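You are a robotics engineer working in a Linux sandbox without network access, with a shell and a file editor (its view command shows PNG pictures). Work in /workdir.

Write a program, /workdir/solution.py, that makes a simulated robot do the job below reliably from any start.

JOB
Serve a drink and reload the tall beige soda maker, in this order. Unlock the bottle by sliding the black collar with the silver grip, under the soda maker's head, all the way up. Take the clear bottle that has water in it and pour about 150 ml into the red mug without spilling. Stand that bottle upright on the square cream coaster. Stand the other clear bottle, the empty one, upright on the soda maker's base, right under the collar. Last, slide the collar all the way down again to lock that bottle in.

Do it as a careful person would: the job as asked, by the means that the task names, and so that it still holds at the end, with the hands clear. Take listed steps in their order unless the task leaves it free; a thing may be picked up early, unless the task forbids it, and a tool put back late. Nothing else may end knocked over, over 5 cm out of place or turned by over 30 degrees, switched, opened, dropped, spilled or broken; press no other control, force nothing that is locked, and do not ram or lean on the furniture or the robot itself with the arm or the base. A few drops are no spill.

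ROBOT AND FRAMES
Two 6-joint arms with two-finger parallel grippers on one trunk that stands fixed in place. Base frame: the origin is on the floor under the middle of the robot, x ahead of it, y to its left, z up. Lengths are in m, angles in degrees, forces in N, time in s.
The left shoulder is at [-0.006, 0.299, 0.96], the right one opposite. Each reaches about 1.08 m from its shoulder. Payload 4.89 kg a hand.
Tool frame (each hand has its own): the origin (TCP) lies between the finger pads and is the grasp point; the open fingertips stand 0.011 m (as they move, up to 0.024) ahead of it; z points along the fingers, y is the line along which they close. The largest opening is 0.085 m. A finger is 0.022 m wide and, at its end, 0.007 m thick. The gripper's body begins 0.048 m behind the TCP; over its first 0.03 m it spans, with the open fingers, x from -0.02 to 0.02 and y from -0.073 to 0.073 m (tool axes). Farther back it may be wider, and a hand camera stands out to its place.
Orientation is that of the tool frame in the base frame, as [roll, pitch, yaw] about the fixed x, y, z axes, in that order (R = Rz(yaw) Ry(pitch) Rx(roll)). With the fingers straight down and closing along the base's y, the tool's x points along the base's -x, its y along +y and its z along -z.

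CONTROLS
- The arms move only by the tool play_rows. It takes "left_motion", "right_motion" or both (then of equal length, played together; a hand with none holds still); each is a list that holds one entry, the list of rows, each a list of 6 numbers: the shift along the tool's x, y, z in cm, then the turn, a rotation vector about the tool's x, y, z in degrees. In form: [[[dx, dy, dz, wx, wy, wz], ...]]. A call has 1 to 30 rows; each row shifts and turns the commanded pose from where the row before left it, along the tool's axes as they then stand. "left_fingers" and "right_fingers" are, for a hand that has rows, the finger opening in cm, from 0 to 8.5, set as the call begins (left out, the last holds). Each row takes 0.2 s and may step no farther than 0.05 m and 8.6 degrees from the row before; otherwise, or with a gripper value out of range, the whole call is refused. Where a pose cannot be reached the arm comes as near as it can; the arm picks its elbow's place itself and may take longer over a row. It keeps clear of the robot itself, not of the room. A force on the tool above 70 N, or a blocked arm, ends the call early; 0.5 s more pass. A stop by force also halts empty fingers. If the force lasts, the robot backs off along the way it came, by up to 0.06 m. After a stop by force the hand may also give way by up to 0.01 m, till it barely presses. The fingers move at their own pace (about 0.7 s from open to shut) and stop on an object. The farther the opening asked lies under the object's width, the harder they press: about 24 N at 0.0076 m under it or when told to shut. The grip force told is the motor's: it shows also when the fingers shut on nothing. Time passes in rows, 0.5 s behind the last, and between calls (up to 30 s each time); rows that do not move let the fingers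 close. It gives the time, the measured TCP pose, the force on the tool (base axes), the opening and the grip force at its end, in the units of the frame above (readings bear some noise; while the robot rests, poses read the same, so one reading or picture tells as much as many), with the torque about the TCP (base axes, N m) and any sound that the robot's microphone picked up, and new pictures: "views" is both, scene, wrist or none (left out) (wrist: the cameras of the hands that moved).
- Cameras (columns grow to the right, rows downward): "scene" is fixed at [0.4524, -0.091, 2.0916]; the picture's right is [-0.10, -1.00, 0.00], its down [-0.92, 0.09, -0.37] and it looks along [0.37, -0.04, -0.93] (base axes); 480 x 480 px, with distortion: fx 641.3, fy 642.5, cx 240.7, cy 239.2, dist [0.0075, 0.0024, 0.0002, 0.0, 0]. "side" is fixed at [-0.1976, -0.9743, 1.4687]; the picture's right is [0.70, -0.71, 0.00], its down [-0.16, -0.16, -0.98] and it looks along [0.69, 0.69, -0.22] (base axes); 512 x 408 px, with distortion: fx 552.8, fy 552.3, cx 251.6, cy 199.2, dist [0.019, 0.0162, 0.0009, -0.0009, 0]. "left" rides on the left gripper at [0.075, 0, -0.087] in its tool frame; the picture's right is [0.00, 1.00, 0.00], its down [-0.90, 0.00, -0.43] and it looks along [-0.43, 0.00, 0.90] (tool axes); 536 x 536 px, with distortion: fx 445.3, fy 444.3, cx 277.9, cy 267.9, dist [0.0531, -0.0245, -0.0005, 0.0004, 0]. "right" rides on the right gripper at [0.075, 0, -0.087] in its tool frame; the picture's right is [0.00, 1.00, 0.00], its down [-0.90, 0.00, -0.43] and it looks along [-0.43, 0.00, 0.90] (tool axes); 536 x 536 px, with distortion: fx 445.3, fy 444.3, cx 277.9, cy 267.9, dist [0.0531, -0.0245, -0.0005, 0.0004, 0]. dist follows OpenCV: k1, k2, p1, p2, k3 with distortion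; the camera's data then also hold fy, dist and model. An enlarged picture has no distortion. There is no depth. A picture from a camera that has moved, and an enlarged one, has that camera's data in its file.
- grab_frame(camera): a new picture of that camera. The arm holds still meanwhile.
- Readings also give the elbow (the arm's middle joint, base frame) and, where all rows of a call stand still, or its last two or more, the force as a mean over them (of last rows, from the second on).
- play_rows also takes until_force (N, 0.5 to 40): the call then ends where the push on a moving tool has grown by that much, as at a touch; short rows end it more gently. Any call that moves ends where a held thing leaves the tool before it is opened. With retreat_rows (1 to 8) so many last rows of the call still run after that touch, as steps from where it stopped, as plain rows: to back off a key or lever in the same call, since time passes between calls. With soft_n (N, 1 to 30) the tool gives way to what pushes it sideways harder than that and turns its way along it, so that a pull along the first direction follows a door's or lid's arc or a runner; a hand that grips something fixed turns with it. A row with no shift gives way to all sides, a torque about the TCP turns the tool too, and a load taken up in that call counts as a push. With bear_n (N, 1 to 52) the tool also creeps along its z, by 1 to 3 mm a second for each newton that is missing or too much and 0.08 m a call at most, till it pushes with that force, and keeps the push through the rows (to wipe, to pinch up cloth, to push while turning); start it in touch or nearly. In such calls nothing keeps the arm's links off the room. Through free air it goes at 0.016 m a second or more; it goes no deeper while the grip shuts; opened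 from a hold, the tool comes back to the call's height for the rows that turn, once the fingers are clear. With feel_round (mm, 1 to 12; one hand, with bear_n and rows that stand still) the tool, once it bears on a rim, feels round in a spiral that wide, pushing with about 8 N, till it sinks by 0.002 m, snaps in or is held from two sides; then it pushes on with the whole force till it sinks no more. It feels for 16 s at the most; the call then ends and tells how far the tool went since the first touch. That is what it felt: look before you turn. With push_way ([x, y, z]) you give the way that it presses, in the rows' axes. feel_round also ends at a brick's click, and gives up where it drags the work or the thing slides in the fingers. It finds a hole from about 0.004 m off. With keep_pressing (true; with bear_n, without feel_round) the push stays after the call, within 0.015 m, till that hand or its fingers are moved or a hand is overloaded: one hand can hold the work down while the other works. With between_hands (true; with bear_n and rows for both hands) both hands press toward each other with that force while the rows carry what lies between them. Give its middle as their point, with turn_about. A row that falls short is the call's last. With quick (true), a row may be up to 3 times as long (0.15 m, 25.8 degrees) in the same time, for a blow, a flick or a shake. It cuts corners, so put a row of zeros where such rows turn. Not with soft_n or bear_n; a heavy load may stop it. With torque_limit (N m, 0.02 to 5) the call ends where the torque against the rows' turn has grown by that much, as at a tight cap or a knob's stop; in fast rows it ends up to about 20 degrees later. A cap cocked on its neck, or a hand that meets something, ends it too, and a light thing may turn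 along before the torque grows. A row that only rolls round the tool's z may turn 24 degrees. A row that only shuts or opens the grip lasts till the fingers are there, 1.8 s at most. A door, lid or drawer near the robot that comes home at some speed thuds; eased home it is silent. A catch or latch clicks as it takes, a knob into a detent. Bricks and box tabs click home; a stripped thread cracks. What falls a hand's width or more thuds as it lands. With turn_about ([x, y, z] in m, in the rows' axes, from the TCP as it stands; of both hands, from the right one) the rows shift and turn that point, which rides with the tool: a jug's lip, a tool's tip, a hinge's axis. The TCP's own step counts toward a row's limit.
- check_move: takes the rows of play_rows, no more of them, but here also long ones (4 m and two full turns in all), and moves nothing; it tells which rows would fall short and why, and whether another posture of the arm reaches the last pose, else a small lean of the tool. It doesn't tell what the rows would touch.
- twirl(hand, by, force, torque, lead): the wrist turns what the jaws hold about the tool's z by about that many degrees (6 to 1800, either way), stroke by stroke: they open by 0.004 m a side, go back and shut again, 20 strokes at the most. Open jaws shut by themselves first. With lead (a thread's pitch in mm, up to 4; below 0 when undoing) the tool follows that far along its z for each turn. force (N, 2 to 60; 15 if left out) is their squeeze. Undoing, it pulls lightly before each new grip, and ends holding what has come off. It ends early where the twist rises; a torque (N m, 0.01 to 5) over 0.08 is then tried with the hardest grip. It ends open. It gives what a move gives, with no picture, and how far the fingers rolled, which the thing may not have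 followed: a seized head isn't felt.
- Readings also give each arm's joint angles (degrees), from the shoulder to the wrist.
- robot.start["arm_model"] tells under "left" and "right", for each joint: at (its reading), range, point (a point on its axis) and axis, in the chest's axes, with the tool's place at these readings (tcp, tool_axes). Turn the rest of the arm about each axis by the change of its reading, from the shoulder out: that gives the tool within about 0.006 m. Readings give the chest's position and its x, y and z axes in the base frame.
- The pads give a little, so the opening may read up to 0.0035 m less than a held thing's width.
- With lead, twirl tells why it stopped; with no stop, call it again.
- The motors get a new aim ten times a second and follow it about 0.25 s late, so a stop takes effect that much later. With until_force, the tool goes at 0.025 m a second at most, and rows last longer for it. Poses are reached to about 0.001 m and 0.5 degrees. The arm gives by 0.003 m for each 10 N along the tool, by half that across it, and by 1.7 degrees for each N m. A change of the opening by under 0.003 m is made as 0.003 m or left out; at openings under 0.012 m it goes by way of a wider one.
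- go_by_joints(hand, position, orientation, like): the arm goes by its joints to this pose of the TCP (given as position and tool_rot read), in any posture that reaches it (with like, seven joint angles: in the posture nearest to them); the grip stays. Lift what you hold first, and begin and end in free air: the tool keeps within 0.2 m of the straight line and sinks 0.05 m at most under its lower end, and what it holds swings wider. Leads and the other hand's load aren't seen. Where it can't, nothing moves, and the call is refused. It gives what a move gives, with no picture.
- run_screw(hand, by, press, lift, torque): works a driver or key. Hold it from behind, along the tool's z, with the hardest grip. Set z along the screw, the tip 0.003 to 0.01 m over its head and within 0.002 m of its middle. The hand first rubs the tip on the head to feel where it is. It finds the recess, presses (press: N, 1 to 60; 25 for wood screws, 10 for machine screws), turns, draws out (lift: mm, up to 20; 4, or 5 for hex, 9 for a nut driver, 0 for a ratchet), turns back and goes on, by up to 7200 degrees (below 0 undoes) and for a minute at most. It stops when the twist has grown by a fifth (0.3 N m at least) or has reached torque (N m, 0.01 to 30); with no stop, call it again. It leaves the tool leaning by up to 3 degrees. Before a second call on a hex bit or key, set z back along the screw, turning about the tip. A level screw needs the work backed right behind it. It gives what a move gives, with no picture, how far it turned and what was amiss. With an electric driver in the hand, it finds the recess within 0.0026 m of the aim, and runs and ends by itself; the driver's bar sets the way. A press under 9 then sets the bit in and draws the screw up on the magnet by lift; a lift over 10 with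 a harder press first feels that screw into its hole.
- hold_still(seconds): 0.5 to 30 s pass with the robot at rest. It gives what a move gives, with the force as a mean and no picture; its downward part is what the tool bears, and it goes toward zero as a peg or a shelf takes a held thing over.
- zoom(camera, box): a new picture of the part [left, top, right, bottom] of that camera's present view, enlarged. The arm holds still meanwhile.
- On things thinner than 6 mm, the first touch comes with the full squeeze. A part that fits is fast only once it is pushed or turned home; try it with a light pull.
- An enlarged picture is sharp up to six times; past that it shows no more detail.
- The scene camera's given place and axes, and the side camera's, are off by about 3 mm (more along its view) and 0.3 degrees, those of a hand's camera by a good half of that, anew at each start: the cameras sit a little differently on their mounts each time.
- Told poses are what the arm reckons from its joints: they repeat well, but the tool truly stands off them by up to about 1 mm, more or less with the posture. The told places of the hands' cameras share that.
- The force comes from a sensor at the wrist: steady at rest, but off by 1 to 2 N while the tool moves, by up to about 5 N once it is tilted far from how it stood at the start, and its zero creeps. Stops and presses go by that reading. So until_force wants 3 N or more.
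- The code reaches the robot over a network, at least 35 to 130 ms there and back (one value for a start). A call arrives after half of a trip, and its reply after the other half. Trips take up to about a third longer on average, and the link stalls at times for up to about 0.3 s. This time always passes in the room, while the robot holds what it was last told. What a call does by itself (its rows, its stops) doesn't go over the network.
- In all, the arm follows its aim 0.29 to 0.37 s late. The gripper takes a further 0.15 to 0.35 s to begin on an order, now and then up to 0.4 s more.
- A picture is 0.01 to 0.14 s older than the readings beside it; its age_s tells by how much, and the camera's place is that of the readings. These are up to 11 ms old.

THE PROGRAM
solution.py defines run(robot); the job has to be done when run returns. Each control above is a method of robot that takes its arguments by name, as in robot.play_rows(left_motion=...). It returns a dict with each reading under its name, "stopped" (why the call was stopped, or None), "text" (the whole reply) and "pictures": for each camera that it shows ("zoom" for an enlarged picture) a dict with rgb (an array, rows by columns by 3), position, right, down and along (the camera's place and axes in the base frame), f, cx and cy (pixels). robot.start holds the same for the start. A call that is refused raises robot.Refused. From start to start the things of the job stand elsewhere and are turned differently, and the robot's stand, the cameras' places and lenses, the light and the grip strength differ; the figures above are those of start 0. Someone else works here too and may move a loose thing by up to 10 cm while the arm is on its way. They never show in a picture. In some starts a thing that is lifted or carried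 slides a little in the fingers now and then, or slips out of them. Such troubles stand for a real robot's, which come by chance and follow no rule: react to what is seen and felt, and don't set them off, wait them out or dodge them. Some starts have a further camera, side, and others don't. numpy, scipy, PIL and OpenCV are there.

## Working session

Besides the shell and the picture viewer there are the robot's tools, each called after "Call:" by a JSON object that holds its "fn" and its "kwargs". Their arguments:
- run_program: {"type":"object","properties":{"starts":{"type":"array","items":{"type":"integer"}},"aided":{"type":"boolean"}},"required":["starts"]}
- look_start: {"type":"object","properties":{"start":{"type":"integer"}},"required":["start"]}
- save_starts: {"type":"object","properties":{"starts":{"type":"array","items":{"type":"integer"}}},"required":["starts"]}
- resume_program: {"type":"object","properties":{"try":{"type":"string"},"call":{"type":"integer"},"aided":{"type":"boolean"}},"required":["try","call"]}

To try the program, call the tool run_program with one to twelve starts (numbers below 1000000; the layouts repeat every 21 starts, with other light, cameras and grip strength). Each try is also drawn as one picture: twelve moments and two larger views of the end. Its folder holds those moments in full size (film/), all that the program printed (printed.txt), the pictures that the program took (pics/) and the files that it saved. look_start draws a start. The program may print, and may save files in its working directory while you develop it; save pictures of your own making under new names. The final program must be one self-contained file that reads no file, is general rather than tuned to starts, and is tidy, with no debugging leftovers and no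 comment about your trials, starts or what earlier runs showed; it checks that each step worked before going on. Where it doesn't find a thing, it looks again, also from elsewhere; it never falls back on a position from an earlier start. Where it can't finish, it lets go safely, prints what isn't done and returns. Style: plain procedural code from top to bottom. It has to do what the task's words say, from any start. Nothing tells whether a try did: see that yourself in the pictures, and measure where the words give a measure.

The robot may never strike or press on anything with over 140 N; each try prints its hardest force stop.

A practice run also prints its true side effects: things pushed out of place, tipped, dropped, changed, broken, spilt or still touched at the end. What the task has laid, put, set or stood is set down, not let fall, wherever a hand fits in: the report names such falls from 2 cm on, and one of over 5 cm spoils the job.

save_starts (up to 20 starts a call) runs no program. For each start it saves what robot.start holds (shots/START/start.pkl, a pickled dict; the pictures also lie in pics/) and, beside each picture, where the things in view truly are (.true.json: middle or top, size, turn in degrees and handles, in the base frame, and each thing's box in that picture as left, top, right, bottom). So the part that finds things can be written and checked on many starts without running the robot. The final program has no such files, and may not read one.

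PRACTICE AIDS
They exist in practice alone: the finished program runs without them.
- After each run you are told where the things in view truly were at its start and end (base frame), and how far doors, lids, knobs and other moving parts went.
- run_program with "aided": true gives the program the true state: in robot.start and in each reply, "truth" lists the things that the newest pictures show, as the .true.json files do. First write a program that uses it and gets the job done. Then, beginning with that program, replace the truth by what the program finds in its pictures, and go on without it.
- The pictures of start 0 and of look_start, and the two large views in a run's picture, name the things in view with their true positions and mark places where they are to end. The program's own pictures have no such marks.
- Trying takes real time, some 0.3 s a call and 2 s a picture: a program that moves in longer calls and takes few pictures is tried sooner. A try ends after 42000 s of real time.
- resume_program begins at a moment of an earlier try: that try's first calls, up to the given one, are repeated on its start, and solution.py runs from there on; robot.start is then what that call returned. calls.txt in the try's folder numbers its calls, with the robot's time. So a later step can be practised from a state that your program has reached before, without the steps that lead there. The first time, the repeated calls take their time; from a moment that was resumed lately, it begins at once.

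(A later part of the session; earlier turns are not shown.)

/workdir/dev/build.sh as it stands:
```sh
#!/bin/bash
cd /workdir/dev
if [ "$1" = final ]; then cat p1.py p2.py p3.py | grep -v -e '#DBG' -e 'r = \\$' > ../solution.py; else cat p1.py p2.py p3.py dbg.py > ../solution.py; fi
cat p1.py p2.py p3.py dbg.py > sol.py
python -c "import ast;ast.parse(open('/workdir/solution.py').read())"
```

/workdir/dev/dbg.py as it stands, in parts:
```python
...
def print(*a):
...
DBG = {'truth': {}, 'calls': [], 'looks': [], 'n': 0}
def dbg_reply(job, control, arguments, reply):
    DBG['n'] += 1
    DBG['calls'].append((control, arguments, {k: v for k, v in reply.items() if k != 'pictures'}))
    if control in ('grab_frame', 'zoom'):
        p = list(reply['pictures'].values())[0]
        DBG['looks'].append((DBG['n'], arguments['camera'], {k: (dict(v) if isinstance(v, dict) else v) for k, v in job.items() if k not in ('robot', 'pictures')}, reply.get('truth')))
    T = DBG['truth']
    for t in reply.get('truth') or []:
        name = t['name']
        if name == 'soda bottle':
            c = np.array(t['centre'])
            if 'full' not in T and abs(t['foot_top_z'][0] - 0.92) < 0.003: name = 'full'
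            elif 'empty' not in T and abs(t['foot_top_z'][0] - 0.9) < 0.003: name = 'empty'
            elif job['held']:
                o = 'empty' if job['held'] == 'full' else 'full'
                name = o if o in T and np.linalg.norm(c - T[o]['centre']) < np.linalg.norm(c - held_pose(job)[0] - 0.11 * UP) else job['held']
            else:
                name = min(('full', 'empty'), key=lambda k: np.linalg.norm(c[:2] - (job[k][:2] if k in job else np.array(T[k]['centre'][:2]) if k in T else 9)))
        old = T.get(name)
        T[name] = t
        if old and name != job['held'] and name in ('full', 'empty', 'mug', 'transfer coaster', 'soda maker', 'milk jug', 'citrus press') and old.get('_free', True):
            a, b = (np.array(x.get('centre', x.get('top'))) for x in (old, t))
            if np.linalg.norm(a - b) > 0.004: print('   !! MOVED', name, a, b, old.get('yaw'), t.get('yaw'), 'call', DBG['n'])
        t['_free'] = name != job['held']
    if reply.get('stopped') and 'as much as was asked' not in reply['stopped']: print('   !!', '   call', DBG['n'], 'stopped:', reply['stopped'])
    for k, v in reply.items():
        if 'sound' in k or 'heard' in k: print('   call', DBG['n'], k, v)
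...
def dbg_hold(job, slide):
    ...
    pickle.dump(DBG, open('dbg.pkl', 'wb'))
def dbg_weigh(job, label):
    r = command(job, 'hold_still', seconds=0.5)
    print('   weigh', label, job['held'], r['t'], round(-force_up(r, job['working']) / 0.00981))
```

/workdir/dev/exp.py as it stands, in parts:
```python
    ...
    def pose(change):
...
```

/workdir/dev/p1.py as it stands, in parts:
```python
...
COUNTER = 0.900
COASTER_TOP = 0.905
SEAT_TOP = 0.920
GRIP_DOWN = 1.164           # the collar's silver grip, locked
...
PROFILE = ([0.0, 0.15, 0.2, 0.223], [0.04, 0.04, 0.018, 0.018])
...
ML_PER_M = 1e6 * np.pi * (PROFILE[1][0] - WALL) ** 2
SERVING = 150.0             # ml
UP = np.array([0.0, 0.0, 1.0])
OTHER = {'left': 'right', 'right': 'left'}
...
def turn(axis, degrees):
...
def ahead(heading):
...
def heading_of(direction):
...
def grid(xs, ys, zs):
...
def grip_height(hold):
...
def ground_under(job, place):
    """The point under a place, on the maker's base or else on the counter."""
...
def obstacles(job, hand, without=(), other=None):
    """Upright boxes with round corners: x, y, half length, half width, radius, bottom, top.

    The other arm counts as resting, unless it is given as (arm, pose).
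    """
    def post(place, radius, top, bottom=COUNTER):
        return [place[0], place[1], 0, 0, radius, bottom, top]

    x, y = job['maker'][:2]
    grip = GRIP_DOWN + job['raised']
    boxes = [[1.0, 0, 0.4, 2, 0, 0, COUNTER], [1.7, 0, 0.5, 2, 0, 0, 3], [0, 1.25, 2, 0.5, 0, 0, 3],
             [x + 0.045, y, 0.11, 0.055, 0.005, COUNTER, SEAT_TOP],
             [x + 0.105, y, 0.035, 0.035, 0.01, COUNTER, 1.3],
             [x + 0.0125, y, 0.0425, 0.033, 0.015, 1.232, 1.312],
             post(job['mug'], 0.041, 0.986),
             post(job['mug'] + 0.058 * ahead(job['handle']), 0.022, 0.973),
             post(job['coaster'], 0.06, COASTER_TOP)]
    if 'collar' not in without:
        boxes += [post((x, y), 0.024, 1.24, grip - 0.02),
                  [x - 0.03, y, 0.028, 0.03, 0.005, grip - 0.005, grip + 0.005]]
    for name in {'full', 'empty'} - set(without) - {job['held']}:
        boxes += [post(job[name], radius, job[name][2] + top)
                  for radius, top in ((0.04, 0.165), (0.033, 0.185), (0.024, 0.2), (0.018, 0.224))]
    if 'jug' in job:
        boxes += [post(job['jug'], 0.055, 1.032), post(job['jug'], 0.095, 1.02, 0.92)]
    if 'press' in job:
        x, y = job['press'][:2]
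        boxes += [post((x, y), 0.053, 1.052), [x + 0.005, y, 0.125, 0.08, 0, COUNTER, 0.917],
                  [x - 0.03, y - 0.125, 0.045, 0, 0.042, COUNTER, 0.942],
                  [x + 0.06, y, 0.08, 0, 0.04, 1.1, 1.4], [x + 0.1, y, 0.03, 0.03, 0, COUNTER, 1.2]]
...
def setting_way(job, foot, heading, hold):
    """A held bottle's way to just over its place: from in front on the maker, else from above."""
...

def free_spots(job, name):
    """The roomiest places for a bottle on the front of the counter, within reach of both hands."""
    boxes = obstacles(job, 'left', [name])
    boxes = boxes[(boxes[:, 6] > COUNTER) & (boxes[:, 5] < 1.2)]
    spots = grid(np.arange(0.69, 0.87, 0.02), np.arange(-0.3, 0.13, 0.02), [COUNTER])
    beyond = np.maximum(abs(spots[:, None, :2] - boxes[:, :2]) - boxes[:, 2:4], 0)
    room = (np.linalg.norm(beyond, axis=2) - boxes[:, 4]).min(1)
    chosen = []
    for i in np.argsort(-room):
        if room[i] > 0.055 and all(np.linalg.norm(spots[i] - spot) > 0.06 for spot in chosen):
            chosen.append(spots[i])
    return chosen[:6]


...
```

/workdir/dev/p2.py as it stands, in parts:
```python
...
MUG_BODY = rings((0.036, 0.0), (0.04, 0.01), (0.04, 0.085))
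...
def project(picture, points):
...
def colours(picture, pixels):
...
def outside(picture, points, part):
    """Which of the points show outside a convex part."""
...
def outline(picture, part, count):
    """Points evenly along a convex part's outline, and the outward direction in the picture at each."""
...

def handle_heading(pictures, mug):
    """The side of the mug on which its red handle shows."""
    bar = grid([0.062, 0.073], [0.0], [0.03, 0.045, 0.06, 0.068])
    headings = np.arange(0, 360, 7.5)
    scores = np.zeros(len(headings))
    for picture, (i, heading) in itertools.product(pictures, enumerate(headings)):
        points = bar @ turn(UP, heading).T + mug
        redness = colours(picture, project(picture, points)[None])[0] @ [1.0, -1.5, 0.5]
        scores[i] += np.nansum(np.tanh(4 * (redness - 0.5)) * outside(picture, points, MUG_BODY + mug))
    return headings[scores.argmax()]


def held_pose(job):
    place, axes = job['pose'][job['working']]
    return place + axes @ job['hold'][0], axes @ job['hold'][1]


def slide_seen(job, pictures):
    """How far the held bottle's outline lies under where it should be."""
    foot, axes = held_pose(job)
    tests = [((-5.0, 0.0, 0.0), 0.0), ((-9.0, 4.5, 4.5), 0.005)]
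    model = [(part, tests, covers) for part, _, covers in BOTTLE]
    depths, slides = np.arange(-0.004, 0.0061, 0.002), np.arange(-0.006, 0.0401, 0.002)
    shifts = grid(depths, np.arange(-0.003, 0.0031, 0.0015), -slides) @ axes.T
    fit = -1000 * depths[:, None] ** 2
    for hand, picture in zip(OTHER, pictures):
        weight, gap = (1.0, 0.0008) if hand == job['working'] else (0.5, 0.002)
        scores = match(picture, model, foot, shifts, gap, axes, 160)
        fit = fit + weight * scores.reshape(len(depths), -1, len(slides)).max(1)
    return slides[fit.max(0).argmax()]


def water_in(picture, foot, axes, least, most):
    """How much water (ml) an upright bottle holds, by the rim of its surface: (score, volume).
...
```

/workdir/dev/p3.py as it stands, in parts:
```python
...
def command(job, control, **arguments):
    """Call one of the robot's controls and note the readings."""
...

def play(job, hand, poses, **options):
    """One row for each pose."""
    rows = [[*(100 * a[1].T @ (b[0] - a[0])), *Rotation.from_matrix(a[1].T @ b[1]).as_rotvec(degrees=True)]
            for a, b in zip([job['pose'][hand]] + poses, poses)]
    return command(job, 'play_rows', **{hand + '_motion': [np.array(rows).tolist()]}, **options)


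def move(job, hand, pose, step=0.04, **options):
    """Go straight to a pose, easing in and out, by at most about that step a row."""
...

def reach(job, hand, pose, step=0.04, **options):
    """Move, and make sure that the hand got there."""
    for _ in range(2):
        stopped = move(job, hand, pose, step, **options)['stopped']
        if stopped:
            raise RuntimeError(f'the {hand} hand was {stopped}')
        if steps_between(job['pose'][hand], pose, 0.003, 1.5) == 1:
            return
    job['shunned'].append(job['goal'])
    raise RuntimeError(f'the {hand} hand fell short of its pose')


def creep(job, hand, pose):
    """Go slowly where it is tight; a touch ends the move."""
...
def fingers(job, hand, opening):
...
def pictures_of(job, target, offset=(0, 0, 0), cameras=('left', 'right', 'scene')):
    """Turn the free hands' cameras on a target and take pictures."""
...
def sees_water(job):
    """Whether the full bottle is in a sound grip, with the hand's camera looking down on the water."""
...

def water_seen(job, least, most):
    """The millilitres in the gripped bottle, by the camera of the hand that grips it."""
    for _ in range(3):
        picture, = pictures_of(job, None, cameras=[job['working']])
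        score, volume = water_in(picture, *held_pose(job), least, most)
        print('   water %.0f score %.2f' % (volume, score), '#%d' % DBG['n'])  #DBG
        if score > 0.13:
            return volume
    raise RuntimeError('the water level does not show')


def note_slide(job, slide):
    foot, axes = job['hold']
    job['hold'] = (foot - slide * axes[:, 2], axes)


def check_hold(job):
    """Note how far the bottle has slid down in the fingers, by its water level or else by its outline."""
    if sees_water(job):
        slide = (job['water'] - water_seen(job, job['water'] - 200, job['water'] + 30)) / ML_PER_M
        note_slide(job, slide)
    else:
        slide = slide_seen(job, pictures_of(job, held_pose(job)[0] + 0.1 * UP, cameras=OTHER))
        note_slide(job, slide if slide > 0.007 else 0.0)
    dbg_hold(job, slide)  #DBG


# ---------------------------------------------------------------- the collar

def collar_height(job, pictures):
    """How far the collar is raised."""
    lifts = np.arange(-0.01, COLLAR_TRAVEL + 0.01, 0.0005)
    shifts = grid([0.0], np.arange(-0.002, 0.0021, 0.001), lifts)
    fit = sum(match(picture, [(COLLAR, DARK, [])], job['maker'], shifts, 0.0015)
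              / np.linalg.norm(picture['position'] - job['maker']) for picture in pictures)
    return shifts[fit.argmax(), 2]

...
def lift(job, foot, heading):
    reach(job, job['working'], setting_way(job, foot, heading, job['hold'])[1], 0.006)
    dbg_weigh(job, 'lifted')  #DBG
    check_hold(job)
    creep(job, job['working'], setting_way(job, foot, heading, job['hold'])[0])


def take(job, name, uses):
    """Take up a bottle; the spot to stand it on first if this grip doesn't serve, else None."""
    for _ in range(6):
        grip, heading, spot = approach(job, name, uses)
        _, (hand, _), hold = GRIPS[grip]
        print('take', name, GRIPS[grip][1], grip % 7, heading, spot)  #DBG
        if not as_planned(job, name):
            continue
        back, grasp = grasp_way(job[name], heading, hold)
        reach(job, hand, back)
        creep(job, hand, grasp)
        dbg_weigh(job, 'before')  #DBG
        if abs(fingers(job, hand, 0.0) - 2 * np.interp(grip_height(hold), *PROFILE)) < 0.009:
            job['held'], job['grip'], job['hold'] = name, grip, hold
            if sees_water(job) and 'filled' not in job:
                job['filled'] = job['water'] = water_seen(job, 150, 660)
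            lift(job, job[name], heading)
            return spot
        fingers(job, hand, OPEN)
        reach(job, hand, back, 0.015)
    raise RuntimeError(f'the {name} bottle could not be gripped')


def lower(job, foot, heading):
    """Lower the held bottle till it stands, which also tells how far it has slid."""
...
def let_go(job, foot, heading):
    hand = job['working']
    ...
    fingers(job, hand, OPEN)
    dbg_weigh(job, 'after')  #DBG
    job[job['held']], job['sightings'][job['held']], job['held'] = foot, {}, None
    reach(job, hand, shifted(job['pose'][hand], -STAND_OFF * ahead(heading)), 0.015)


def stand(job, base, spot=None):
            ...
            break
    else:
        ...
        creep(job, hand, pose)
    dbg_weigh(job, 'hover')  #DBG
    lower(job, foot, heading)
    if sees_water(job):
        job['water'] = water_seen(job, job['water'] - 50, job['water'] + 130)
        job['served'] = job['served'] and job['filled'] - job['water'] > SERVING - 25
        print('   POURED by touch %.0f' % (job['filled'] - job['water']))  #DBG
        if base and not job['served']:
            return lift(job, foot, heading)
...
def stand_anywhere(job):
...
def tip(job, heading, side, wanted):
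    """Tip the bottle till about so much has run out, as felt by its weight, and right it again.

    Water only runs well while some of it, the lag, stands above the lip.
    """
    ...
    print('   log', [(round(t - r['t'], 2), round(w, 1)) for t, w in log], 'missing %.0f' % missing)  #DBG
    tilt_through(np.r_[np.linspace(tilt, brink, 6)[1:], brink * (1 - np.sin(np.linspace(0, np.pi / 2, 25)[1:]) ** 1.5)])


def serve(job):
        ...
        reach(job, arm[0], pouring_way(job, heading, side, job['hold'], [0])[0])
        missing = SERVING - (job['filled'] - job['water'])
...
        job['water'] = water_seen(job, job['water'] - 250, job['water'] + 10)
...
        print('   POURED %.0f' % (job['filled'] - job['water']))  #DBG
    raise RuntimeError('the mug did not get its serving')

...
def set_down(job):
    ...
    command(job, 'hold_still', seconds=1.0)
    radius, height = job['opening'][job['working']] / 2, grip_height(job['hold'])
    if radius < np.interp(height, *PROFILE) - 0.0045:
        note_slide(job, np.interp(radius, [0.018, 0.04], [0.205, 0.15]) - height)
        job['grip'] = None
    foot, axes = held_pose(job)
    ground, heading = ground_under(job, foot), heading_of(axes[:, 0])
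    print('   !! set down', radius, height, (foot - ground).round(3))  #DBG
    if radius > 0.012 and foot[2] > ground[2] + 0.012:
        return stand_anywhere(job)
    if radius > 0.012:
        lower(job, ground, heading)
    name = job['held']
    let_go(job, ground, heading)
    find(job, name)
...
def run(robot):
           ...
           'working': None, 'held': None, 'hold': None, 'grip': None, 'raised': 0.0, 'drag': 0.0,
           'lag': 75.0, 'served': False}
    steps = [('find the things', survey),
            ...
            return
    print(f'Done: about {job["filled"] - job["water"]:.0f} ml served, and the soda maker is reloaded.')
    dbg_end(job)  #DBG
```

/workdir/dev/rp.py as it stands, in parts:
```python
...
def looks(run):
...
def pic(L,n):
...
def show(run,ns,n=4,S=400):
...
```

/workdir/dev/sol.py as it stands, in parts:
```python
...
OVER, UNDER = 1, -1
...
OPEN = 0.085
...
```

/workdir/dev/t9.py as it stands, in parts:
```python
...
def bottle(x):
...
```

```bash
cd /workdir/dev; cat > ed.py <<'E'
def sub(f,pairs):
    s=open(f).read()
    for a,b in pairs:
        assert s.count(a)==1,(f,a,s.count(a))
        s=s.replace(a,b)
    open(f,'w').write(s)
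def between(f,start,end,new):
    s=open(f).read(); i=s.index(start); j=s.index(end,i); open(f,'w').write(s[:i]+new+s[j:])
E
python - <<'E'
from ed import *
between('p1.py',"    x, y = job['maker'][:2]\n    grip = GRIP_DOWN","        boxes += [post(job[name], radius","""    boxes = [[1.0, 0, 0.4, 2, 0, 0, COUNTER], [1.7, 0, 0.5, 2, 0, 0, 3], [0, 1.25, 2, 0.5, 0, 0, 3]]
    if 'maker' in job:
        (x, y, _), grip = job['maker'], GRIP_DOWN + job['raised']
        boxes += [[x + 0.045, y, 0.11, 0.055, 0.005, COUNTER, SEAT_TOP], [x + 0.105, y, 0.035, 0.035, 0.01, COUNTER, 1.3],
                  [x + 0.0125, y, 0.0425, 0.033, 0.015, 1.232, 1.312]]
        if 'collar' not in without:
            boxes += [post((x, y), 0.024, 1.24, grip - 0.02), [x - 0.03, y, 0.028, 0.03, 0.005, grip - 0.005, grip + 0.005]]
    if 'mug' in job:
        boxes += [post(job['mug'], 0.041, 0.986), post(job['mug'] + 0.058 * ahead(job['handle']), 0.022, 0.973)]
    if 'coaster' in job:
        boxes += [post(job['coaster'], 0.06, COASTER_TOP)]
    for name in sorted(job.keys() & {'full', 'empty'} - {*without, job['held']}):
""")
between('p1.py',"def free_spots(","    chosen = []",'''def room_at(job, name, spots):
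    """How far each spot on the counter lies from all things but this bottle."""
    boxes = obstacles(job, 'left', [name])
    boxes = boxes[(boxes[:, 6] > COUNTER) & (boxes[:, 5] < 1.2)]
    beyond = np.maximum(abs(spots[:, None, :2] - boxes[:, :2]) - boxes[:, 2:4], 0)
    return (np.linalg.norm(beyond, axis=2) - boxes[:, 4]).min(1)


def free_spots(job, name):
    """The roomiest places for a bottle on the front of the counter, within reach of both hands."""
    spots = grid(np.arange(0.69, 0.87, 0.02), np.arange(-0.3, 0.13, 0.02), [COUNTER])
    room = room_at(job, name, spots)
''')
between('p2.py',"def handle_heading(","def held_pose",'''def handle_heading(pictures, mug):
    """The side of the mug on which its handle shows, redder than the counter around."""
    bar = grid([0.062, 0.073], [0.0], [0.03, 0.045, 0.06, 0.068])
    headings = np.arange(0, 360, 7.5)
    points = np.concatenate([bar @ turn(UP, heading).T for heading in headings]) + mug
    scores = np.zeros(len(points))
    for picture in pictures:
        redness = colours(picture, project(picture, points)[None])[0] @ [1.0, -1.5, 0.5]
        shows = np.isfinite(redness) & outside(picture, points, MUG_BODY + mug)
        if shows.sum() > 40:
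            scores[shows] += np.clip(redness[shows] - np.median(redness[shows]) - 0.08, -0.05, 0.25)
    return headings[scores.reshape(len(headings), -1).sum(1).argmax()]


''')
sub('p2.py',[("np.arange(-0.006, 0.0401, 0.002)","np.arange(-0.006, 0.0601, 0.002)")])
sub('p3.py',[
('''def reach(job, hand, pose, step=0.04, **options):
    """Move, and make sure that the hand got there."""
    for _ in range(2):
        stopped = move(job, hand, pose, step, **options)['stopped']
        if stopped:
            raise RuntimeError(f'the {hand} hand was {stopped}')
''','''def slipped(job):
    """Whether the fingers have closed farther than the held bottle allows where it was gripped."""
    return job['opening'][job['working']] < 2 * np.interp(grip_height(job['hold']), *PROFILE) - 0.0055


def reach(job, hand, pose, step=0.04, **options):
    """Move, and make sure that the hand got there with what it holds."""
    for _ in range(2):
        stopped = move(job, hand, pose, step, **options)['stopped']
        if job['held'] and slipped(job):
            raise RuntimeError(f'the {job["held"]} bottle slipped')
        if stopped:
            raise RuntimeError(f'the {hand} hand was {stopped}')
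'''),
("""    reach(job, job['working'], setting_way(job, foot, heading, job['hold'])[1], 0.006)
    dbg_weigh(job, 'lifted')  #DBG
    check_hold(job)
    creep(job, job['working'], setting_way(job, foot, heading, job['hold'])[0])
""","""    clear, lifted = setting_way(job, foot, heading, job['hold'])
    reach(job, job['working'], lifted, 0.006)
    creep(job, job['working'], clear)
    check_hold(job)
"""),
("        dbg_weigh(job, 'before')  #DBG\n",""),
("    dbg_weigh(job, 'after')  #DBG\n",""),
("    dbg_weigh(job, 'hover')  #DBG\n",""),
("""        if abs(fingers(job, hand, 0.0) - 2 * np.interp(grip_height(hold), *PROFILE)) < 0.009:
            job['held'], job['grip'], job['hold'] = name, grip, hold
            if sees_water(job) and 'filled' not in job:
                job['filled'] = job['water'] = water_seen(job, 150, 660)
""","""        if abs(fingers(job, hand, 0.0) - 2 * np.interp(grip_height(hold), *PROFILE)) < 0.0055:
            job['held'], job['grip'], job['hold'] = name, grip, hold
            if sees_water(job):
                job['water'] = water_seen(job, 150, 660)
                if job['water'] is None:
                    raise RuntimeError('the water level does not show')
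"""),
("""        job['water'] = water_seen(job, job['water'] - 50, job['water'] + 130)
        job['served'] = job['served'] and job['filled'] - job['water'] > SERVING - 25
        print('   POURED by touch %.0f' % (job['filled'] - job['water']))  #DBG
""","""        note_water(job, water_seen(job, job['water'] - 50, job['water'] + 130))
        job['served'] = job['served'] and job['poured'] > SERVING - 20
        print('   POURED by touch %.0f' % job['poured'])  #DBG
"""),
("""        missing = SERVING - (job['filled'] - job['water'])
        tip(job, heading, side, missing - (5 if missing < 70 else 28))
        job['water'] = water_seen(job, job['water'] - 250, job['water'] + 10)
        job['served'] = job['filled'] - job['water'] > SERVING - 10
        print('   POURED %.0f' % (job['filled'] - job['water']))  #DBG
""","""        missing = SERVING - job['poured']
        felt = tip(job, heading, side, missing - (5 if missing < 70 else 30))
        note_water(job, job['water'] - felt)
        note_water(job, water_seen(job, job['water'] - 120, job['water'] + felt + 10))
        job['served'] = job['poured'] > SERVING - 9
        print('   POURED %.0f felt %.0f' % (job['poured'], felt))  #DBG
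"""),
('''and right it again.

    Water only''','''and right it again; that amount.

    Water only'''),
("""np.linspace(0, np.pi / 2, 25)[1:]) ** 1.5)])
""","""np.linspace(0, np.pi / 2, 25)[1:]) ** 1.5)])
    return wanted - missing
"""),
("""    radius, height = job['opening'][job['working']] / 2, grip_height(job['hold'])
    if radius < np.interp(height, *PROFILE) - 0.0045:
        note_slide(job, np.interp(radius, [0.018, 0.04], [0.205, 0.15]) - height)
        job['grip'] = None
    foot, axes = held_pose(job)
    ground, heading = ground_under(job, foot), heading_of(axes[:, 0])
    print('   !! set down', radius, height, (foot - ground).round(3))  #DBG
    if radius > 0.012 and foot[2] > ground[2] + 0.012:
        return stand_anywhere(job)
    if radius > 0.012:
        lower(job, ground, heading)
    name = job['held']
    let_go""","""    name, width = job['held'], job['opening'][job['working']]
    if slipped(job):
        note_slide(job, np.interp(width, [0.036, 0.08], [0.208, 0.158]) - grip_height(job['hold']))
        job['grip'] = None
    foot, axes = held_pose(job)
    ground, heading = ground_under(job, foot), heading_of(axes[:, 0])
    level = np.linalg.norm((ground - job['maker'])[:2]) < 0.02 or room_at(job, name, ground[None])[0] > 0.04
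    print('   !! set down', width, (foot - ground).round(3), level)  #DBG
    if width > 0.025:
        if not level or foot[2] > ground[2] + 0.03:
            return stand_anywhere(job)
        lower(job, ground, heading)
    let_go"""),
("""{job["filled"] - job["water"]:.0f}""","""{job["poured"]:.0f}"""),
("'lag': 75.0,","'lag': 75.0, 'poured': 0.0,"),
])
between('p3.py',"def water_seen(","# ---------------------------------------------------------------- the collar",'''def water_seen(job, least, most):
    """The millilitres in the gripped bottle, by the camera of the hand that grips it; None if they don't show."""
    for _ in range(3):
        picture, = pictures_of(job, None, cameras=[job['working']])
        score, volume = water_in(picture, *held_pose(job), least, most)
        print('   water %.0f score %.2f' % (volume, score), '#%d' % DBG['n'])  #DBG
        if score > 0.14:
            return volume
    return None


def note_water(job, volume):
    """What the bottle now lacks has gone into the mug."""
    if volume is not None:
        job['poured'] += job['water'] - volume
        job['water'] = volume


def note_slide(job, slide):
    foot, axes = job['hold']
    job['hold'] = (foot - slide * axes[:, 2], axes)


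def check_hold(job):
    """Note how far the bottle has slid down in the fingers, by its water level or else by its outline."""
    volume = water_seen(job, job['water'] - 270, job['water'] + 30) if sees_water(job) else None
    if volume is not None:
        slide = (job['water'] - volume) / ML_PER_M
        note_slide(job, slide)
    else:
        slide = slide_seen(job, pictures_of(job, held_pose(job)[0] + 0.1 * UP, cameras=OTHER))
        note_slide(job, slide if slide > 0.007 else 0.0)
    dbg_hold(job, slide)  #DBG


''')
between('dbg.py',"def dbg_weigh","    print('   weigh'","")
s=open('dbg.py').read(); s=s[:s.index("    print('   weigh'")]
s=s.replace("if old and name != job['held'] and name in ('full', 'empty', 'mug',","if old and not job['held'] and name in ('full', 'empty') and old.get('_free', True) or old and name in ('mug',").replace("'citrus press') and old.get('_free', True):","'citrus press'):")
s=s.replace("t['_free'] = name != job['held']","t['_free'] = not job['held']")
s=s.replace("name = o if o in T and np.linalg.norm(c - T[o]['centre']) < np.linalg.norm(c - held_pose(job)[0] - 0.11 * UP) else job['held']","name = job['held'] if np.linalg.norm(c - held_pose(job)[0] - 0.11 * held_pose(job)[1][:, 2]) < 0.075 else o")
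open('dbg.py','w').write(s)
E
./build.sh; cat > t35.py <<'E'
from rp import *
E=[]
for d in sorted(glob.glob('/workdir/runs/01[678]_*'))[int(sys.argv[1])::2]:
    run=d.split('/')[-1]
    try: L,D=looks(run)
    except Exception: continue
    for m in re.finditer(r'hold #(\d+) slide (\S+) .* left (\[.*?\])',open(d+'/log.txt').read()):
        n=int(m.group(1));job=L[n][2]
        if job['held']!='empty': continue
        old=float(m.group(2));true=(old if old>7 else 0)-eval(m.group(3))[2]
        s=1000*slide_seen(job,[pic(L,n-1),pic(L,n)]);E.append(s-true)
        if abs(s-true)>4 or true>7: print(run,n,'true %.0f old %.0f new %.0f'%(true,old,s))
print(len(E),np.std(E))
E
(python t35.py 0 & python t35.py 1; wait)
```

```text
017_start14 120 true -0 old -6 new -6
017_start20 129 true -1 old 4 new 4
10 2.9380435667293976
017_start13 195 true 57 old 24 new 54
017_start13 207 true 34 old 24 new 24
017_start15 126 true -1 old 6 new 6
017_start21 432 true -0 old 4 new 4
018_start102 136 true 60 old 4 new 56
21 3.477729600558843
```

```bash
cd /workdir/dev; python - <<'E'
from ed import *
sub('p3.py',[
("""            if sees_water(job):
                job['water'] = water_seen(job, 150, 660)
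                if job['water'] is None:
                    raise RuntimeError('the water level does not show')
            lift(job, job[name], heading)
            return spot
""","""            volume = water_seen(job, 150, 660) if sees_water(job) else job['water']
            if volume is not None:
                job['water'] = volume
                lift(job, job[name], heading)
                return spot
            job['held'] = None
"""),
("'lag': 75.0, 'poured': 0.0,","'lag': 75.0, 'water': 0.0, 'poured': 0.0,"),
('''def slipped(job):
    """Whether the fingers have closed farther than the held bottle allows where it was gripped."""
    return job['opening'][job['working']] < 2 * np.interp(grip_height(job['hold']), *PROFILE) - 0.0055


def reach(job, hand, pose, step=0.04, **options):
    """Move, and make sure that the hand got there with what it holds."""''','''def reach(job, hand, pose, step=0.04, **options):
    """Move, and make sure that the hand got there."""'''),
("""        if job['held'] and slipped(job):
            raise RuntimeError(f'the {job["held"]} bottle slipped')
""",""),
('''def play(job, hand, poses, **options):
    """One row for each pose."""''','''def slipped(job):
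    """Whether the fingers have closed farther than the held bottle allows where it was gripped."""
    return job['opening'][job['working']] < 2 * np.interp(grip_height(job['hold']), *PROFILE) - 0.0055


def play(job, hand, poses, **options):
    """One row for each pose; a held bottle has to stay in the fingers."""'''),
("""    return command(job, 'play_rows', **{hand + '_motion': [np.array(rows).tolist()]}, **options)
""","""    reply = command(job, 'play_rows', **{hand + '_motion': [np.array(rows).tolist()]}, **options)
    if job['held'] and slipped(job):
        raise RuntimeError(f'the {job["held"]} bottle slipped')
    return reply
"""),
])
E
./build.sh; python -m pyflakes sol.py 2>&1 | head; python - <<'E'
import sys; sys.path.insert(0,'/workdir/dev')
from sol import *
job={'pose':{},'opening':{'left':OPEN,'right':OPEN},'wrist':{'left':UNDER,'right':UNDER},'held':None,'raised':0.0}
import builtins; builtins.print(obstacles(job,'left').shape)
job.update(maker=np.array([.95,0,.9]),full=np.array([.95,0,.92]),empty=np.array([.8,-.1,.9]));builtins.print(obstacles(job,'left').shape,obstacles(job,'left',['full','collar']).shape,len(free_spots(job,'full')))
job['held']='empty';builtins.print(obstacles(job,'left').shape)
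E
```

```text
python3.13: No module named pyflakes
(30, 7)
(43, 7) (37, 7) 6
(39, 7)
```

Call:
{"fn": "run_program", "kwargs": {"starts": [17,100,105,118,106,109], "aided": true}}

```text
start 17: the program ran to its end; ended at 761 s after 487 calls; force stops 0; side effects: none; picture: runs/022_start17/film.png
truly, at the start (base frame, m): bottle collar middle [0.912, 0.07, 1.159], slid to 0.046 (shut 0.0, open 0.046); soda bottle middle [0.929, 0.07, 1.031], turned 0.0 degrees; mug middle [0.789, -0.201, 0.942], turned -106.0 degrees; transfer coaster middle [0.774, 0.087, 0.902], turned -142.0 degrees; soda bottle middle [0.823, -0.064, 1.011], turned -76.0 degrees; soda maker seat top [0.929, 0.07, 0.921], turned -90.0 degrees
truly, at the end (base frame, m): bottle collar middle [0.92, 0.08, 1.159], slid to 0.046 (shut 0.0, open 0.046); soda bottle middle [0.772, 0.085, 1.016], turned 1.0 degrees; mug middle [0.789, -0.201, 0.942], turned -106.0 degrees; transfer coaster middle [0.774, 0.087, 0.902], turned -142.0 degrees; soda bottle middle [0.936, 0.079, 1.031], turned -25.0 degrees; soda maker seat top [0.937, 0.08, 0.921], turned -93.0 degrees
truly, parts that move: bottle collar slides from 0 (shut) to 46 (open) mm: 46 at the start, -0 to 46 on the way, 46 at the end; soda maker gas key slides from 0 (shut) to 8 (open) mm: -0 at the start, -0 to -0 on the way, -0 at the end; citrus press lever turns from 0 (shut) to 60 (open) degrees: -0 at the start, -0 to -0 on the way, -0 at the end; baking counter first fourth drawer slides from 0 (shut) to 432 (open) mm: 0 at the start, 0 to 0 on the way, 0 at the end; coffee mill crank turns from 0 (shut) to 360 (open) degrees: -0 at the start, -0 to -0 on the way, -0 at the end; baking counter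 first third drawer slides from 0 (shut) to 432 (open) mm: 0 at the start, 0 to 0 on the way, 0 at the end
Trouble: the collar did not slide to its end.
Trouble: the collar did not slide to its end.
Trouble: the collar did not slide to its end.
   !! JUMP maker   #424 score 1.04 [0.56 0.34] [0.929 0.074 0.9  ] [0.943 0.081 0.9  ] err [-2.8  3.4] kept [5.9 0.1]
Trouble: the collar did not slide to its end.
Not done: lock it in; clear the hands.
calls 487 looks 157 t 761.1 cpu 63

start 100: the program ran to its end; ended at 298 s after 166 calls; force stops 0; side effects: none; picture: runs/022_start100/film.png
truly, at the start (base frame, m): bottle collar middle [0.925, 0.02, 1.159], slid to 0.046 (shut 0.0, open 0.046); soda bottle middle [0.942, 0.02, 1.031], turned 0.0 degrees; mug middle [0.689, -0.223, 0.942], turned -69.0 degrees; transfer coaster middle [0.749, -0.078, 0.902], turned 16.0 degrees; soda bottle middle [0.94, -0.136, 1.011], turned -55.0 degrees; soda maker seat top [0.942, 0.02, 0.921], turned -90.0 degrees
truly, at the end (base frame, m): bottle collar middle [0.925, 0.02, 1.159], slid to 0.046 (shut 0.0, open 0.046); soda bottle middle [0.751, -0.078, 1.016], turned -28.0 degrees; mug middle [0.689, -0.223, 0.942], turned -69.0 degrees; transfer coaster middle [0.749, -0.078, 0.902], turned 16.0 degrees; soda bottle middle [0.942, 0.02, 1.031], turned -17.0 degrees; soda maker seat top [0.942, 0.02, 0.921], turned -90.0 degrees
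truly, parts that move: bottle collar slides from 0 (shut) to 46 (open) mm: 46 at the start, -0 to 46 on the way, 46 at the end; soda maker gas key slides from 0 (shut) to 8 (open) mm: -0 at the start, -0 to -0 on the way, -0 at the end; citrus press lever turns from 0 (shut) to 60 (open) degrees: -0 at the start, -0 to -0 on the way, -0 at the end; baking counter first fourth drawer slides from 0 (shut) to 432 (open) mm: 0 at the start, 0 to 0 on the way, 0 at the end; coffee mill crank turns from 0 (shut) to 360 (open) degrees: -0 at the start, -0 to -0 on the way, -0 at the end; baking counter first third drawer slides from 0 (shut) to 432 (open) mm: 0 at the start, 0 to 0 on the way, 0 at the end
Done: about 151 ml served, and the soda maker is reloaded.
calls 166 looks 55 t 297.6 cpu 32

start 105: the program ran to its end; ended at 317 s after 167 calls; force stops 0; side effects: none; picture: runs/022_start105/film.png
truly, at the start (base frame, m): bottle collar middle [0.968, -0.024, 1.159], slid to 0.046 (shut 0.0, open 0.046); soda bottle middle [0.985, -0.024, 1.031], turned 0.0 degrees; mug middle [0.797, -0.325, 0.942], turned -32.0 degrees; transfer coaster middle [0.96, 0.119, 0.902], turned 42.0 degrees; soda bottle middle [1.035, -0.158, 1.011], turned -170.0 degrees; soda maker seat top [0.985, -0.024, 0.921], turned -90.0 degrees
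truly, at the end (base frame, m): bottle collar middle [0.968, -0.024, 1.159], slid to 0.046 (shut 0.0, open 0.046); soda bottle middle [0.962, 0.12, 1.016], turned 22.0 degrees; mug middle [0.797, -0.325, 0.942], turned -32.0 degrees; transfer coaster middle [0.96, 0.119, 0.902], turned 42.0 degrees; soda bottle middle [0.986, -0.024, 1.031], turned -139.0 degrees; soda maker seat top [0.985, -0.024, 0.921], turned -90.0 degrees
truly, parts that move: bottle collar slides from 0 (shut) to 46 (open) mm: 46 at the start, -0 to 46 on the way, 46 at the end; soda maker gas key slides from 0 (shut) to 8 (open) mm: -0 at the start, -0 to -0 on the way, -0 at the end; citrus press lever turns from 0 (shut) to 60 (open) degrees: -0 at the start, -0 to -0 on the way, -0 at the end; baking counter first fourth drawer slides from 0 (shut) to 432 (open) mm: 0 at the start, 0 to 0 on the way, 0 at the end; coffee mill crank turns from 0 (shut) to 360 (open) degrees: -0 at the start, -0 to -0 on the way, -0 at the end; baking counter first third drawer slides from 0 (shut) to 432 (open) mm: 0 at the start, 0 to 0 on the way, 0 at the end; milk frother key slides from 0 (shut) to 3 (open) mm: -0 at the start, -0 to -0 on the way, -0 at the end
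Done: about 142 ml served, and the soda maker is reloaded.
calls 167 looks 54 t 316.5 cpu 30

start 118: the program ran to its end; ended at 321 s after 180 calls; force stops 0; side effects: none; picture: runs/022_start118/film.png
truly, at the start (base frame, m): bottle collar middle [0.968, 0.105, 1.159], slid to 0.046 (shut 0.0, open 0.046); soda bottle middle [0.985, 0.105, 1.031], turned 0.0 degrees; mug middle [0.757, -0.296, 0.942], turned -66.0 degrees; transfer coaster middle [0.816, 0.142, 0.902], turned 52.0 degrees; soda bottle middle [0.906, -0.107, 1.011], turned 71.0 degrees; soda maker seat top [0.985, 0.105, 0.921], turned -90.0 degrees
truly, at the end (base frame, m): bottle collar middle [0.968, 0.105, 1.159], slid to 0.046 (shut 0.0, open 0.046); soda bottle middle [0.819, 0.138, 1.016], turned -1.0 degrees; mug middle [0.757, -0.296, 0.942], turned -66.0 degrees; transfer coaster middle [0.816, 0.142, 0.902], turned 52.0 degrees; soda bottle middle [0.986, 0.107, 1.031], turned 125.0 degrees; soda maker seat top [0.985, 0.105, 0.921], turned -90.0 degrees
truly, parts that move: bottle collar slides from 0 (shut) to 46 (open) mm: 46 at the start, -0 to 46 on the way, 46 at the end; soda maker gas key slides from 0 (shut) to 8 (open) mm: -0 at the start, -0 to -0 on the way, -0 at the end; coffee mill crank turns from 0 (shut) to 360 (open) degrees: -0 at the start, -0 to -0 on the way, -0 at the end; citrus press lever turns from 0 (shut) to 60 (open) degrees: -0 at the start, -0 to -0 on the way, -0 at the end; baking counter first fourth drawer slides from 0 (shut) to 432 (open) mm: 0 at the start, 0 to 0 on the way, 0 at the end; baking counter first third drawer slides from 0 (shut) to 432 (open) mm: 0 at the start, 0 to 0 on the way, 0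 at the end
   !! MOVED full [0.985 0.105 1.031] [0.987 0.101 1.032] 0.0 -2.0 call 58
   !! MOVED empty [ 0.906 -0.107  1.011] [ 0.912 -0.111  1.011] 71.0 60.0 call 112
Done: about 133 ml served, and the soda maker is reloaded.
calls 180 looks 59 t 320.9 cpu 32

start 106: the program ran to its end; ended at 341 s after 185 calls; force stops 0; side effects: none; picture: runs/022_start106/film.png
truly, at the start (base frame, m): bottle collar middle [0.908, 0.07, 1.159], slid to 0.046 (shut 0.0, open 0.046); soda bottle middle [0.925, 0.07, 1.031], turned 0.0 degrees; mug middle [0.717, -0.392, 0.942], turned -91.0 degrees; transfer coaster middle [0.704, 0.066, 0.902], turned -62.0 degrees; soda bottle middle [0.796, -0.081, 1.011], turned -129.0 degrees; soda maker seat top [0.925, 0.07, 0.921], turned -90.0 degrees
truly, at the end (base frame, m): bottle collar middle [0.908, 0.07, 1.159], slid to 0.046 (shut 0.0, open 0.046); soda bottle middle [0.707, 0.066, 1.016], turned 10.0 degrees; mug middle [0.717, -0.392, 0.942], turned -91.0 degrees; transfer coaster middle [0.704, 0.066, 0.902], turned -62.0 degrees; soda bottle middle [0.924, 0.07, 1.031], turned -105.0 degrees; soda maker seat top [0.925, 0.07, 0.921], turned -90.0 degrees
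truly, parts that move: bottle collar slides from 0 (shut) to 46 (open) mm: 46 at the start, -0 to 46 on the way, 46 at the end; soda maker gas key slides from 0 (shut) to 8 (open) mm: -0 at the start, -0 to -0 on the way, -0 at the end; citrus press lever turns from 0 (shut) to 60 (open) degrees: -0 at the start, -0 to -0 on the way, -0 at the end; baking counter first fourth drawer slides from 0 (shut) to 432 (open) mm: 0 at the start, 0 to 0 on the way, 0 at the end; coffee mill crank turns from 0 (shut) to 360 (open) degrees: -0 at the start, -0 to -0 on the way, -0 at the end; baking counter first third drawer slides from 0 (shut) to 432 (open) mm: 0 at the start, 0 to 0 on the way, 0 at the end
Done: about 144 ml served, and the soda maker is reloaded.
calls 185 looks 62 t 340.7 cpu 40

start 109: the program ran to its end; ended at 319 s after 167 calls; force stops 0; side effects: none; picture: runs/022_start109/film.png
truly, at the start (base frame, m): bottle collar middle [0.968, 0.091, 1.159], slid to 0.046 (shut 0.0, open 0.046); soda bottle middle [0.985, 0.091, 1.031], turned 0.0 degrees; mug middle [0.765, -0.267, 0.942], turned -16.0 degrees; transfer coaster middle [0.807, 0.102, 0.902], turned -160.0 degrees; soda bottle middle [1.026, -0.031, 1.011], turned 169.0 degrees; soda maker seat top [0.985, 0.091, 0.921], turned -90.0 degrees
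truly, at the end (base frame, m): bottle collar middle [0.967, 0.091, 1.159], slid to 0.046 (shut 0.0, open 0.046); soda bottle middle [0.811, 0.103, 1.016], turned 15.0 degrees; mug middle [0.762, -0.268, 0.942], turned -16.0 degrees; transfer coaster middle [0.807, 0.102, 0.902], turned -159.0 degrees; soda bottle middle [0.986, 0.093, 1.031], turned -146.0 degrees; soda maker seat top [0.983, 0.091, 0.921], turned -90.0 degrees
truly, parts that move: bottle collar slides from 0 (shut) to 46 (open) mm: 46 at the start, -0 to 46 on the way, 46 at the end; soda maker gas key slides from 0 (shut) to 8 (open) mm: -0 at the start, -0 to -0 on the way, -0 at the end; coffee mill crank turns from 0 (shut) to 360 (open) degrees: -0 at the start, -0 to -0 on the way, -0 at the end; citrus press lever turns from 0 (shut) to 60 (open) degrees: -0 at the start, -0 to -0 on the way, -0 at the end; baking counter first fourth drawer slides from 0 (shut) to 432 (open) mm: 0 at the start, 0 to 0 on the way, 0 at the end; baking counter first third drawer slides from 0 (shut) to 432 (open) mm: 0 at the start, 0 to 0 on the way, 0 at the end
   !!    call 19 stopped: stopped (right hand): the arm was blocked (forearm on something outside); the commanded pose is now the measured one
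Done: about 155 ml served, and the soda maker is reloaded.
calls 167 looks 56 t 319.3 cpu 37
```

```bash
cd /workdir/dev; python brief.py '022_start1??' | cut -c1-900; echo; grep -n "" ../runs/022_start17/log.txt | sed -n '/neck offset/,$p' | head -48 | cut -c1-150; echo; grep -n "" ../runs/022_start109/log.txt | sed -n '7,24p' | cut -c1-170
```

```text
022_start100 
   NOT FOUND jug     #5 score 0.28 [0.00 0.07 0.21] [ 0.735 -0.58   0.9  ] None
  ; collar R 1 15 0 90; take full L 1 0 -7.5 ; <water 393 score 0.32 #59>; <water 390 score 0.31 #62>; pour -60.0 -1; <water 393 score 0.32 #69>; w120; <water 271 score 0.28 #76>; P 121 felt 103; pour -60.0 -1; w24; <water 233 score 0.27 #87>; P 160 felt 37; stand full coaster -30.0; <water 238 score 0.26 #95>; <water 242 score 0.27 #99>; Pt 151; take empty L -1 5 -60.0 ; stand empty maker -22.5; N [ 0.7 -0.2 0. ] true [0. 0.]; collar L 1 0 0 -90
022_start105 
   NOT FOUND jug     #5 score 0.34 [0.00 -0.03 0.37] [ 0.77  -0.615  0.9  ] None
  ; collar R 1 15 0 90; take full L 1 0 -22.5 ; <water 538 score 0.44 #54>; <water 540 score 0.40 #57>; pour -67.5 -1; 
   NOT FOUND mug     #63 score 0.50 [0.00 0.00 0.34] [ 0.784 -0.303  0.9  ] [ 0.78003904 -0.31440161  0.9       ]
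  ; <water 540 score 0.36 #70>; w120; <water 393 score 0.34 #84>; P 145 felt 118; stand full coaster 0.0; <water 391 score 0.29 #92>; <water 395 score 0.35 #96>; Pt 142; take empty R -1 3 -15.0 ; stand empty maker 15.0; N [-1.3 -0.  0. ] true [-1. 0.]; collar R 1 15 0 -90
022_start106 collar R 1 15 0 -90; take full L 1 0 -15.0 ; <water 542 score 0.46 #49>; <water 540 score 0.43 #52>; pour -82.5 -1; 
   NOT FOUND mug     #59 score 0.48 [0.00 0.00 0.32] [ 0.716 -0.372  0.9  ] [ 0.71734905 -0.37200305  0.9       ]
  ; <water 545 score 0.34 #66>; w120; <water 429 score 0.36 #74>; P 113 felt 106; pour -82.5 -1; 
   NOT FOUND mug     #79 score 0.49 [0.00 0.01 0.33] [ 0.716 -0.372  0.9  ] [ 0.71734905 -0.37200305  0.9       ]
  ; w32; <water 394 score 0.23 #92>; P 149 felt 43; stand full coaster 0.0; <water 391 score 0.33 #99>; <water 398 score 0.35 #103>; Pt 144; take empty R 1 0 22.5 ; stand empty maker 45.0; N [ 4.7 -1.4 0. ] true [ 5. -1.]; N [ 0.4 -0.1 0. ] true [1. 0.]; collar L 1 -30 0 -90
022_start109 collar L 1 -15 0 -90; 
   !!    call 19 stopped: stopped (right hand): the arm was blocked (forearm on something outside); the commanded pose is now the measured one
  ; take full L 1 0 -15.0 ; <water 556 score 0.44 #50>; <water 556 score 0.39 #53>; pour 0.0 1; <water 554 score 0.27 #59>; w120; <water 435 score 0.37 #68>; P 121 felt 116; pour 0.0 1; w24; <water 417 score 0.33 #79>; P 139 felt 37; pour 0.0 1; w6; <water 402 score 0.36 #90>; P 154 felt 13; stand full coaster 0.0; <water 401 score 0.30 #96>; <water 401 score 0.33 #100>; Pt 155; take empty R -1 3 0.0 ; stand empty maker 45.0; N [-1.6 -1.6 0. ] true [-2. -2.]; collar R -1 30 0 90
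022_start118 <mug #5 kept  [ 0.2 -7.7>; 
   NOT FOUND empty   #5 score 0.52 [0.07 0.16 0.23] [ 0.91 -0.11  0.9 ] [ 0.906 -0.107  0.9  ]
  ; collar L 1 -30 0 -90; take full L 1 0 0.0 ; <mug #55 kept  [ 0.8 -8.2>; 
   !! MOVED full [0.985 0.105 1.031] [0.987 0.101 1.032] 0.0 -2.0 call 58
  ; <water 468 score 0.43 #59>; <water 470 score 0.34 #62>; pour -7.5 1; <mug #68 kept  [ 0.3 -8.5>; <water 465 score 0.44 #69>; w120; <water 350 score 0.30 #78>; P 117 felt 115; pour -7.5 1; <mug #82 kept  [ 0.2 -8.3>; w28; <water 321 score 0.29 #89>; P 146 felt 27; stand full coaster 0.0; <mug #94 kept  [ 0.5 -8.3>; <water 329 score 0.29 #95>; <water 335 score 0.30 #99>; Pt 133; take empty R -1 3 -22.5 ; <mug #110 kept  [ 0.9 -8.3>; 
   !! MOVED empty [ 0.906 -0.107  1.011] [ 0.912 -0.111  1.011] 71.0 60.0 call 112
  ; <hold #117 slide -6.0 height 115 w 0.0789 left [5.0, -0.3, 0.1] tilt 0>; stand empty maker 45.0; N [-6.3 0.9 0. ] true [-7. 0.]; N [ 0.2 -0.9 0. ] true [-1. -2.]; collar L 1 15 0 90

68:   neck offset [0.9 1.1 0. ] true [0. 1.]
69:collar ('right', 1) 30 0 90
70:   maker   #177 score 1.68 [0.70 0.32 0.51] n 5 err [1. 0.] kept [1.5 0.2] 
71:   collar z 46.0 F 0.1 [2.9, -0.5] 0.01 other [0.5, -1.4, -1.0]
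72:   collar z 6.2 F 11.9 [3.4, -0.7] 0.01 other [0.4, -1.5, -1.0]
73:   collar z 2.2 F 11.8 [2.4, -1.3] 0.01 other [0.2, -1.7, -1.0]
74:   collar z -0.1 F 15.8 [3.2, -0.4] 0.01 other [0.4, -1.6, -1.2]
75:   collar z -0.2 F 20.3 [3.2, -0.9] 0.01 other [0.3, -1.5, -1.2]
76:   collar z 0.1 F 7.2 [1.8, -1.3] 0.01 other [0.5, -1.5, -0.9]
77:   collar z 0.2 F 2.5 [2.1, -1.2] 0.01 other [0.4, -1.5, -1.0]
78:   collar height 21.0 seen 28.0 3.0 0.0
79:   maker   #196 score 0.74 [0.56 0.04] n 5 err [-3.5  5.2] kept [1.2 0.3] 
80:collar ('right', 1) 30 0 90
81:   maker   #200 score 1.45 [0.52 0.30 0.52] n 5 err [-3.8  0.3] kept [-0.3  0.7] 
82:   collar height 21.0 seen 3.0 3.0 0.0
83:   maker   #210 score 1.01 [0.57 0.30] n 6 err [-0.3  4.7] kept [-1.8  0.4] 
84:collar ('right', 1) 30 0 90
85:   maker   #214 score 1.45 [0.54 0.29 0.47] n 6 err [-1.8  0.4] kept [-1.8  0.4] 
86:   collar height 21.5 seen 3.0 3.5 0.0
87:   maker   #224 score 1.02 [0.56 0.31] n 6 err [-1.8  5.4] kept [-2.   0.6] 
88:collar ('right', 1) 30 0 90
89:   maker   #228 score 1.48 [0.56 0.29 0.47] n 6 err [-2.   0.6] kept [-1.9  0.6] 
90:   collar height 21.5 seen 3.0 3.0 0.0
91:   maker   #238 score 1.00 [0.56 0.29] n 6 err [-1.9  5.6] kept [-1.8  0.5] 
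92:collar ('right', 1) 30 0 90
93:   maker   #242 score 1.48 [0.55 0.29 0.48] n 6 err [-1.8  0.5] kept [-1.8  0.6] 
94:   collar height 21.5 seen 3.0 3.0 0.0
95:   maker   #252 score 1.01 [0.56 0.29] n 6 err [-1.8  5.6] kept [-1.8  0.6] 
96:Trouble: the collar did not slide to its end.
97:collar ('right', 1) 30 0 90
98:   maker   #262 score 1.47 [0.55 0.30 0.47] n 7 err [-1.8  0.6] kept [-0.7  1.2] 
99:   collar height 21.5 seen 3.0 3.0 0.0
100:   maker   #272 score 1.01 [0.56 0.31] n 7 err [-0.7  6.2] kept [-0.6  1.2] 
101:collar ('right', 1) 30 0 90
102:   maker   #276 score 1.46 [0.51 0.36 0.45] n 7 err [-5.6  1.2] kept [-0.6  1.2] 
103:   collar height 21.5 seen 3.0 3.0 0.0
104:   maker   #286 score 1.01 [0.57 0.31] n 7 err [-1.6  6.2] kept [-1.6  1.2] 
105:collar ('right', 1) 30 0 90
106:   maker   #290 score 1.46 [0.55 0.30 0.46] n 7 err [-1.6  1.2] kept [-1.6  1.2] 
107:   collar height 22.0 seen 3.0 3.5 0.0
108:   maker   #300 score 1.03 [0.57 0.31] n 7 err [-3.6  4.2] kept [-3.1 -0.4] 
109:collar ('right', 1) 30 0 90
110:   maker   #304 score 1.44 [0.49 0.28 0.52] n 7 err [-3.1 -0.4] kept [-2.6 -0.2] 
111:   collar height 22.5 seen 3.0 3.5 0.0
112:   maker   #314 score 1.02 [0.58 0.30] n 7 err [-2.6  4.8] kept [-2.6 -0.3] 
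113:collar ('right', 1) 30 0 90
114:   maker   #318 score 1.43 [0.50 0.28 0.50] n 7 err [-2.6 -0.3] kept [-2.7 -0.2] 
115:   collar height 23.0 seen 3.5 4.0 0.0

7:collar ('left', 1) -15 0 -90
8:   maker   #11 score 2.34 [0.87 0.76 0.56] n 5 err [-0.1  1.1] kept [0.6 1.6] 
9:   steady right [-0.6  0.8 -8.4] [-4.9, -0.5, 10.5]
10:   !!    call 19 stopped: stopped (right hand): the arm was blocked (forearm on something outside); the commanded pose is now the measured one
11:   collar z -46.0 F 0.4 [-2.0, 0.0] 0.0095 other [-2.9, 2.9, -2.2]
12:   collar z 0.1 F -13.6 [-0.9, 1.1] 0.01 other [-2.2, 2.7, -1.7]
13:   collar z 1.0 F -17.7 [1.1, -1.0] 0.01 other [-2.7, 2.4, -1.8]
14:   collar z 2.2 F -19.6 [2.4, 0.0] 0.01 other [-2.7, 2.7, -1.9]
15:   collar z 1.1 F -15.3 [-0.8, 0.9] 0.01 other [-2.2, 2.6, -2.3]
16:   collar z 0.6 F -9.5 [-4.7, -0.2] 0.01 other [-2.8, 3.1, -2.0]
17:   collar z 0.2 F -6.6 [-5.5, 0.2] 0.01 other [-3.1, 2.9, -1.9]
18:   collar z 0.1 F -1.5 [-4.1, 0.2] 0.01 other [-2.7, 2.8, -1.8]
19:   collar height 45.5 seen -1.5 44.0 46.0
20:   maker   #40 score 1.57 [0.72 0.71] n 5 err [-3.4  1.6] kept [0.2 1.9] 
21:take full ('left', 1) 0 -15.0 None
22:   full    #46 score 1.13 [0.14 0.62 0.24] n 4 err [-4.1  1.1] kept [-2.2  0.4] 
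23:   water 556 score 0.44 #50
24:   water 556 score 0.39 #53
```

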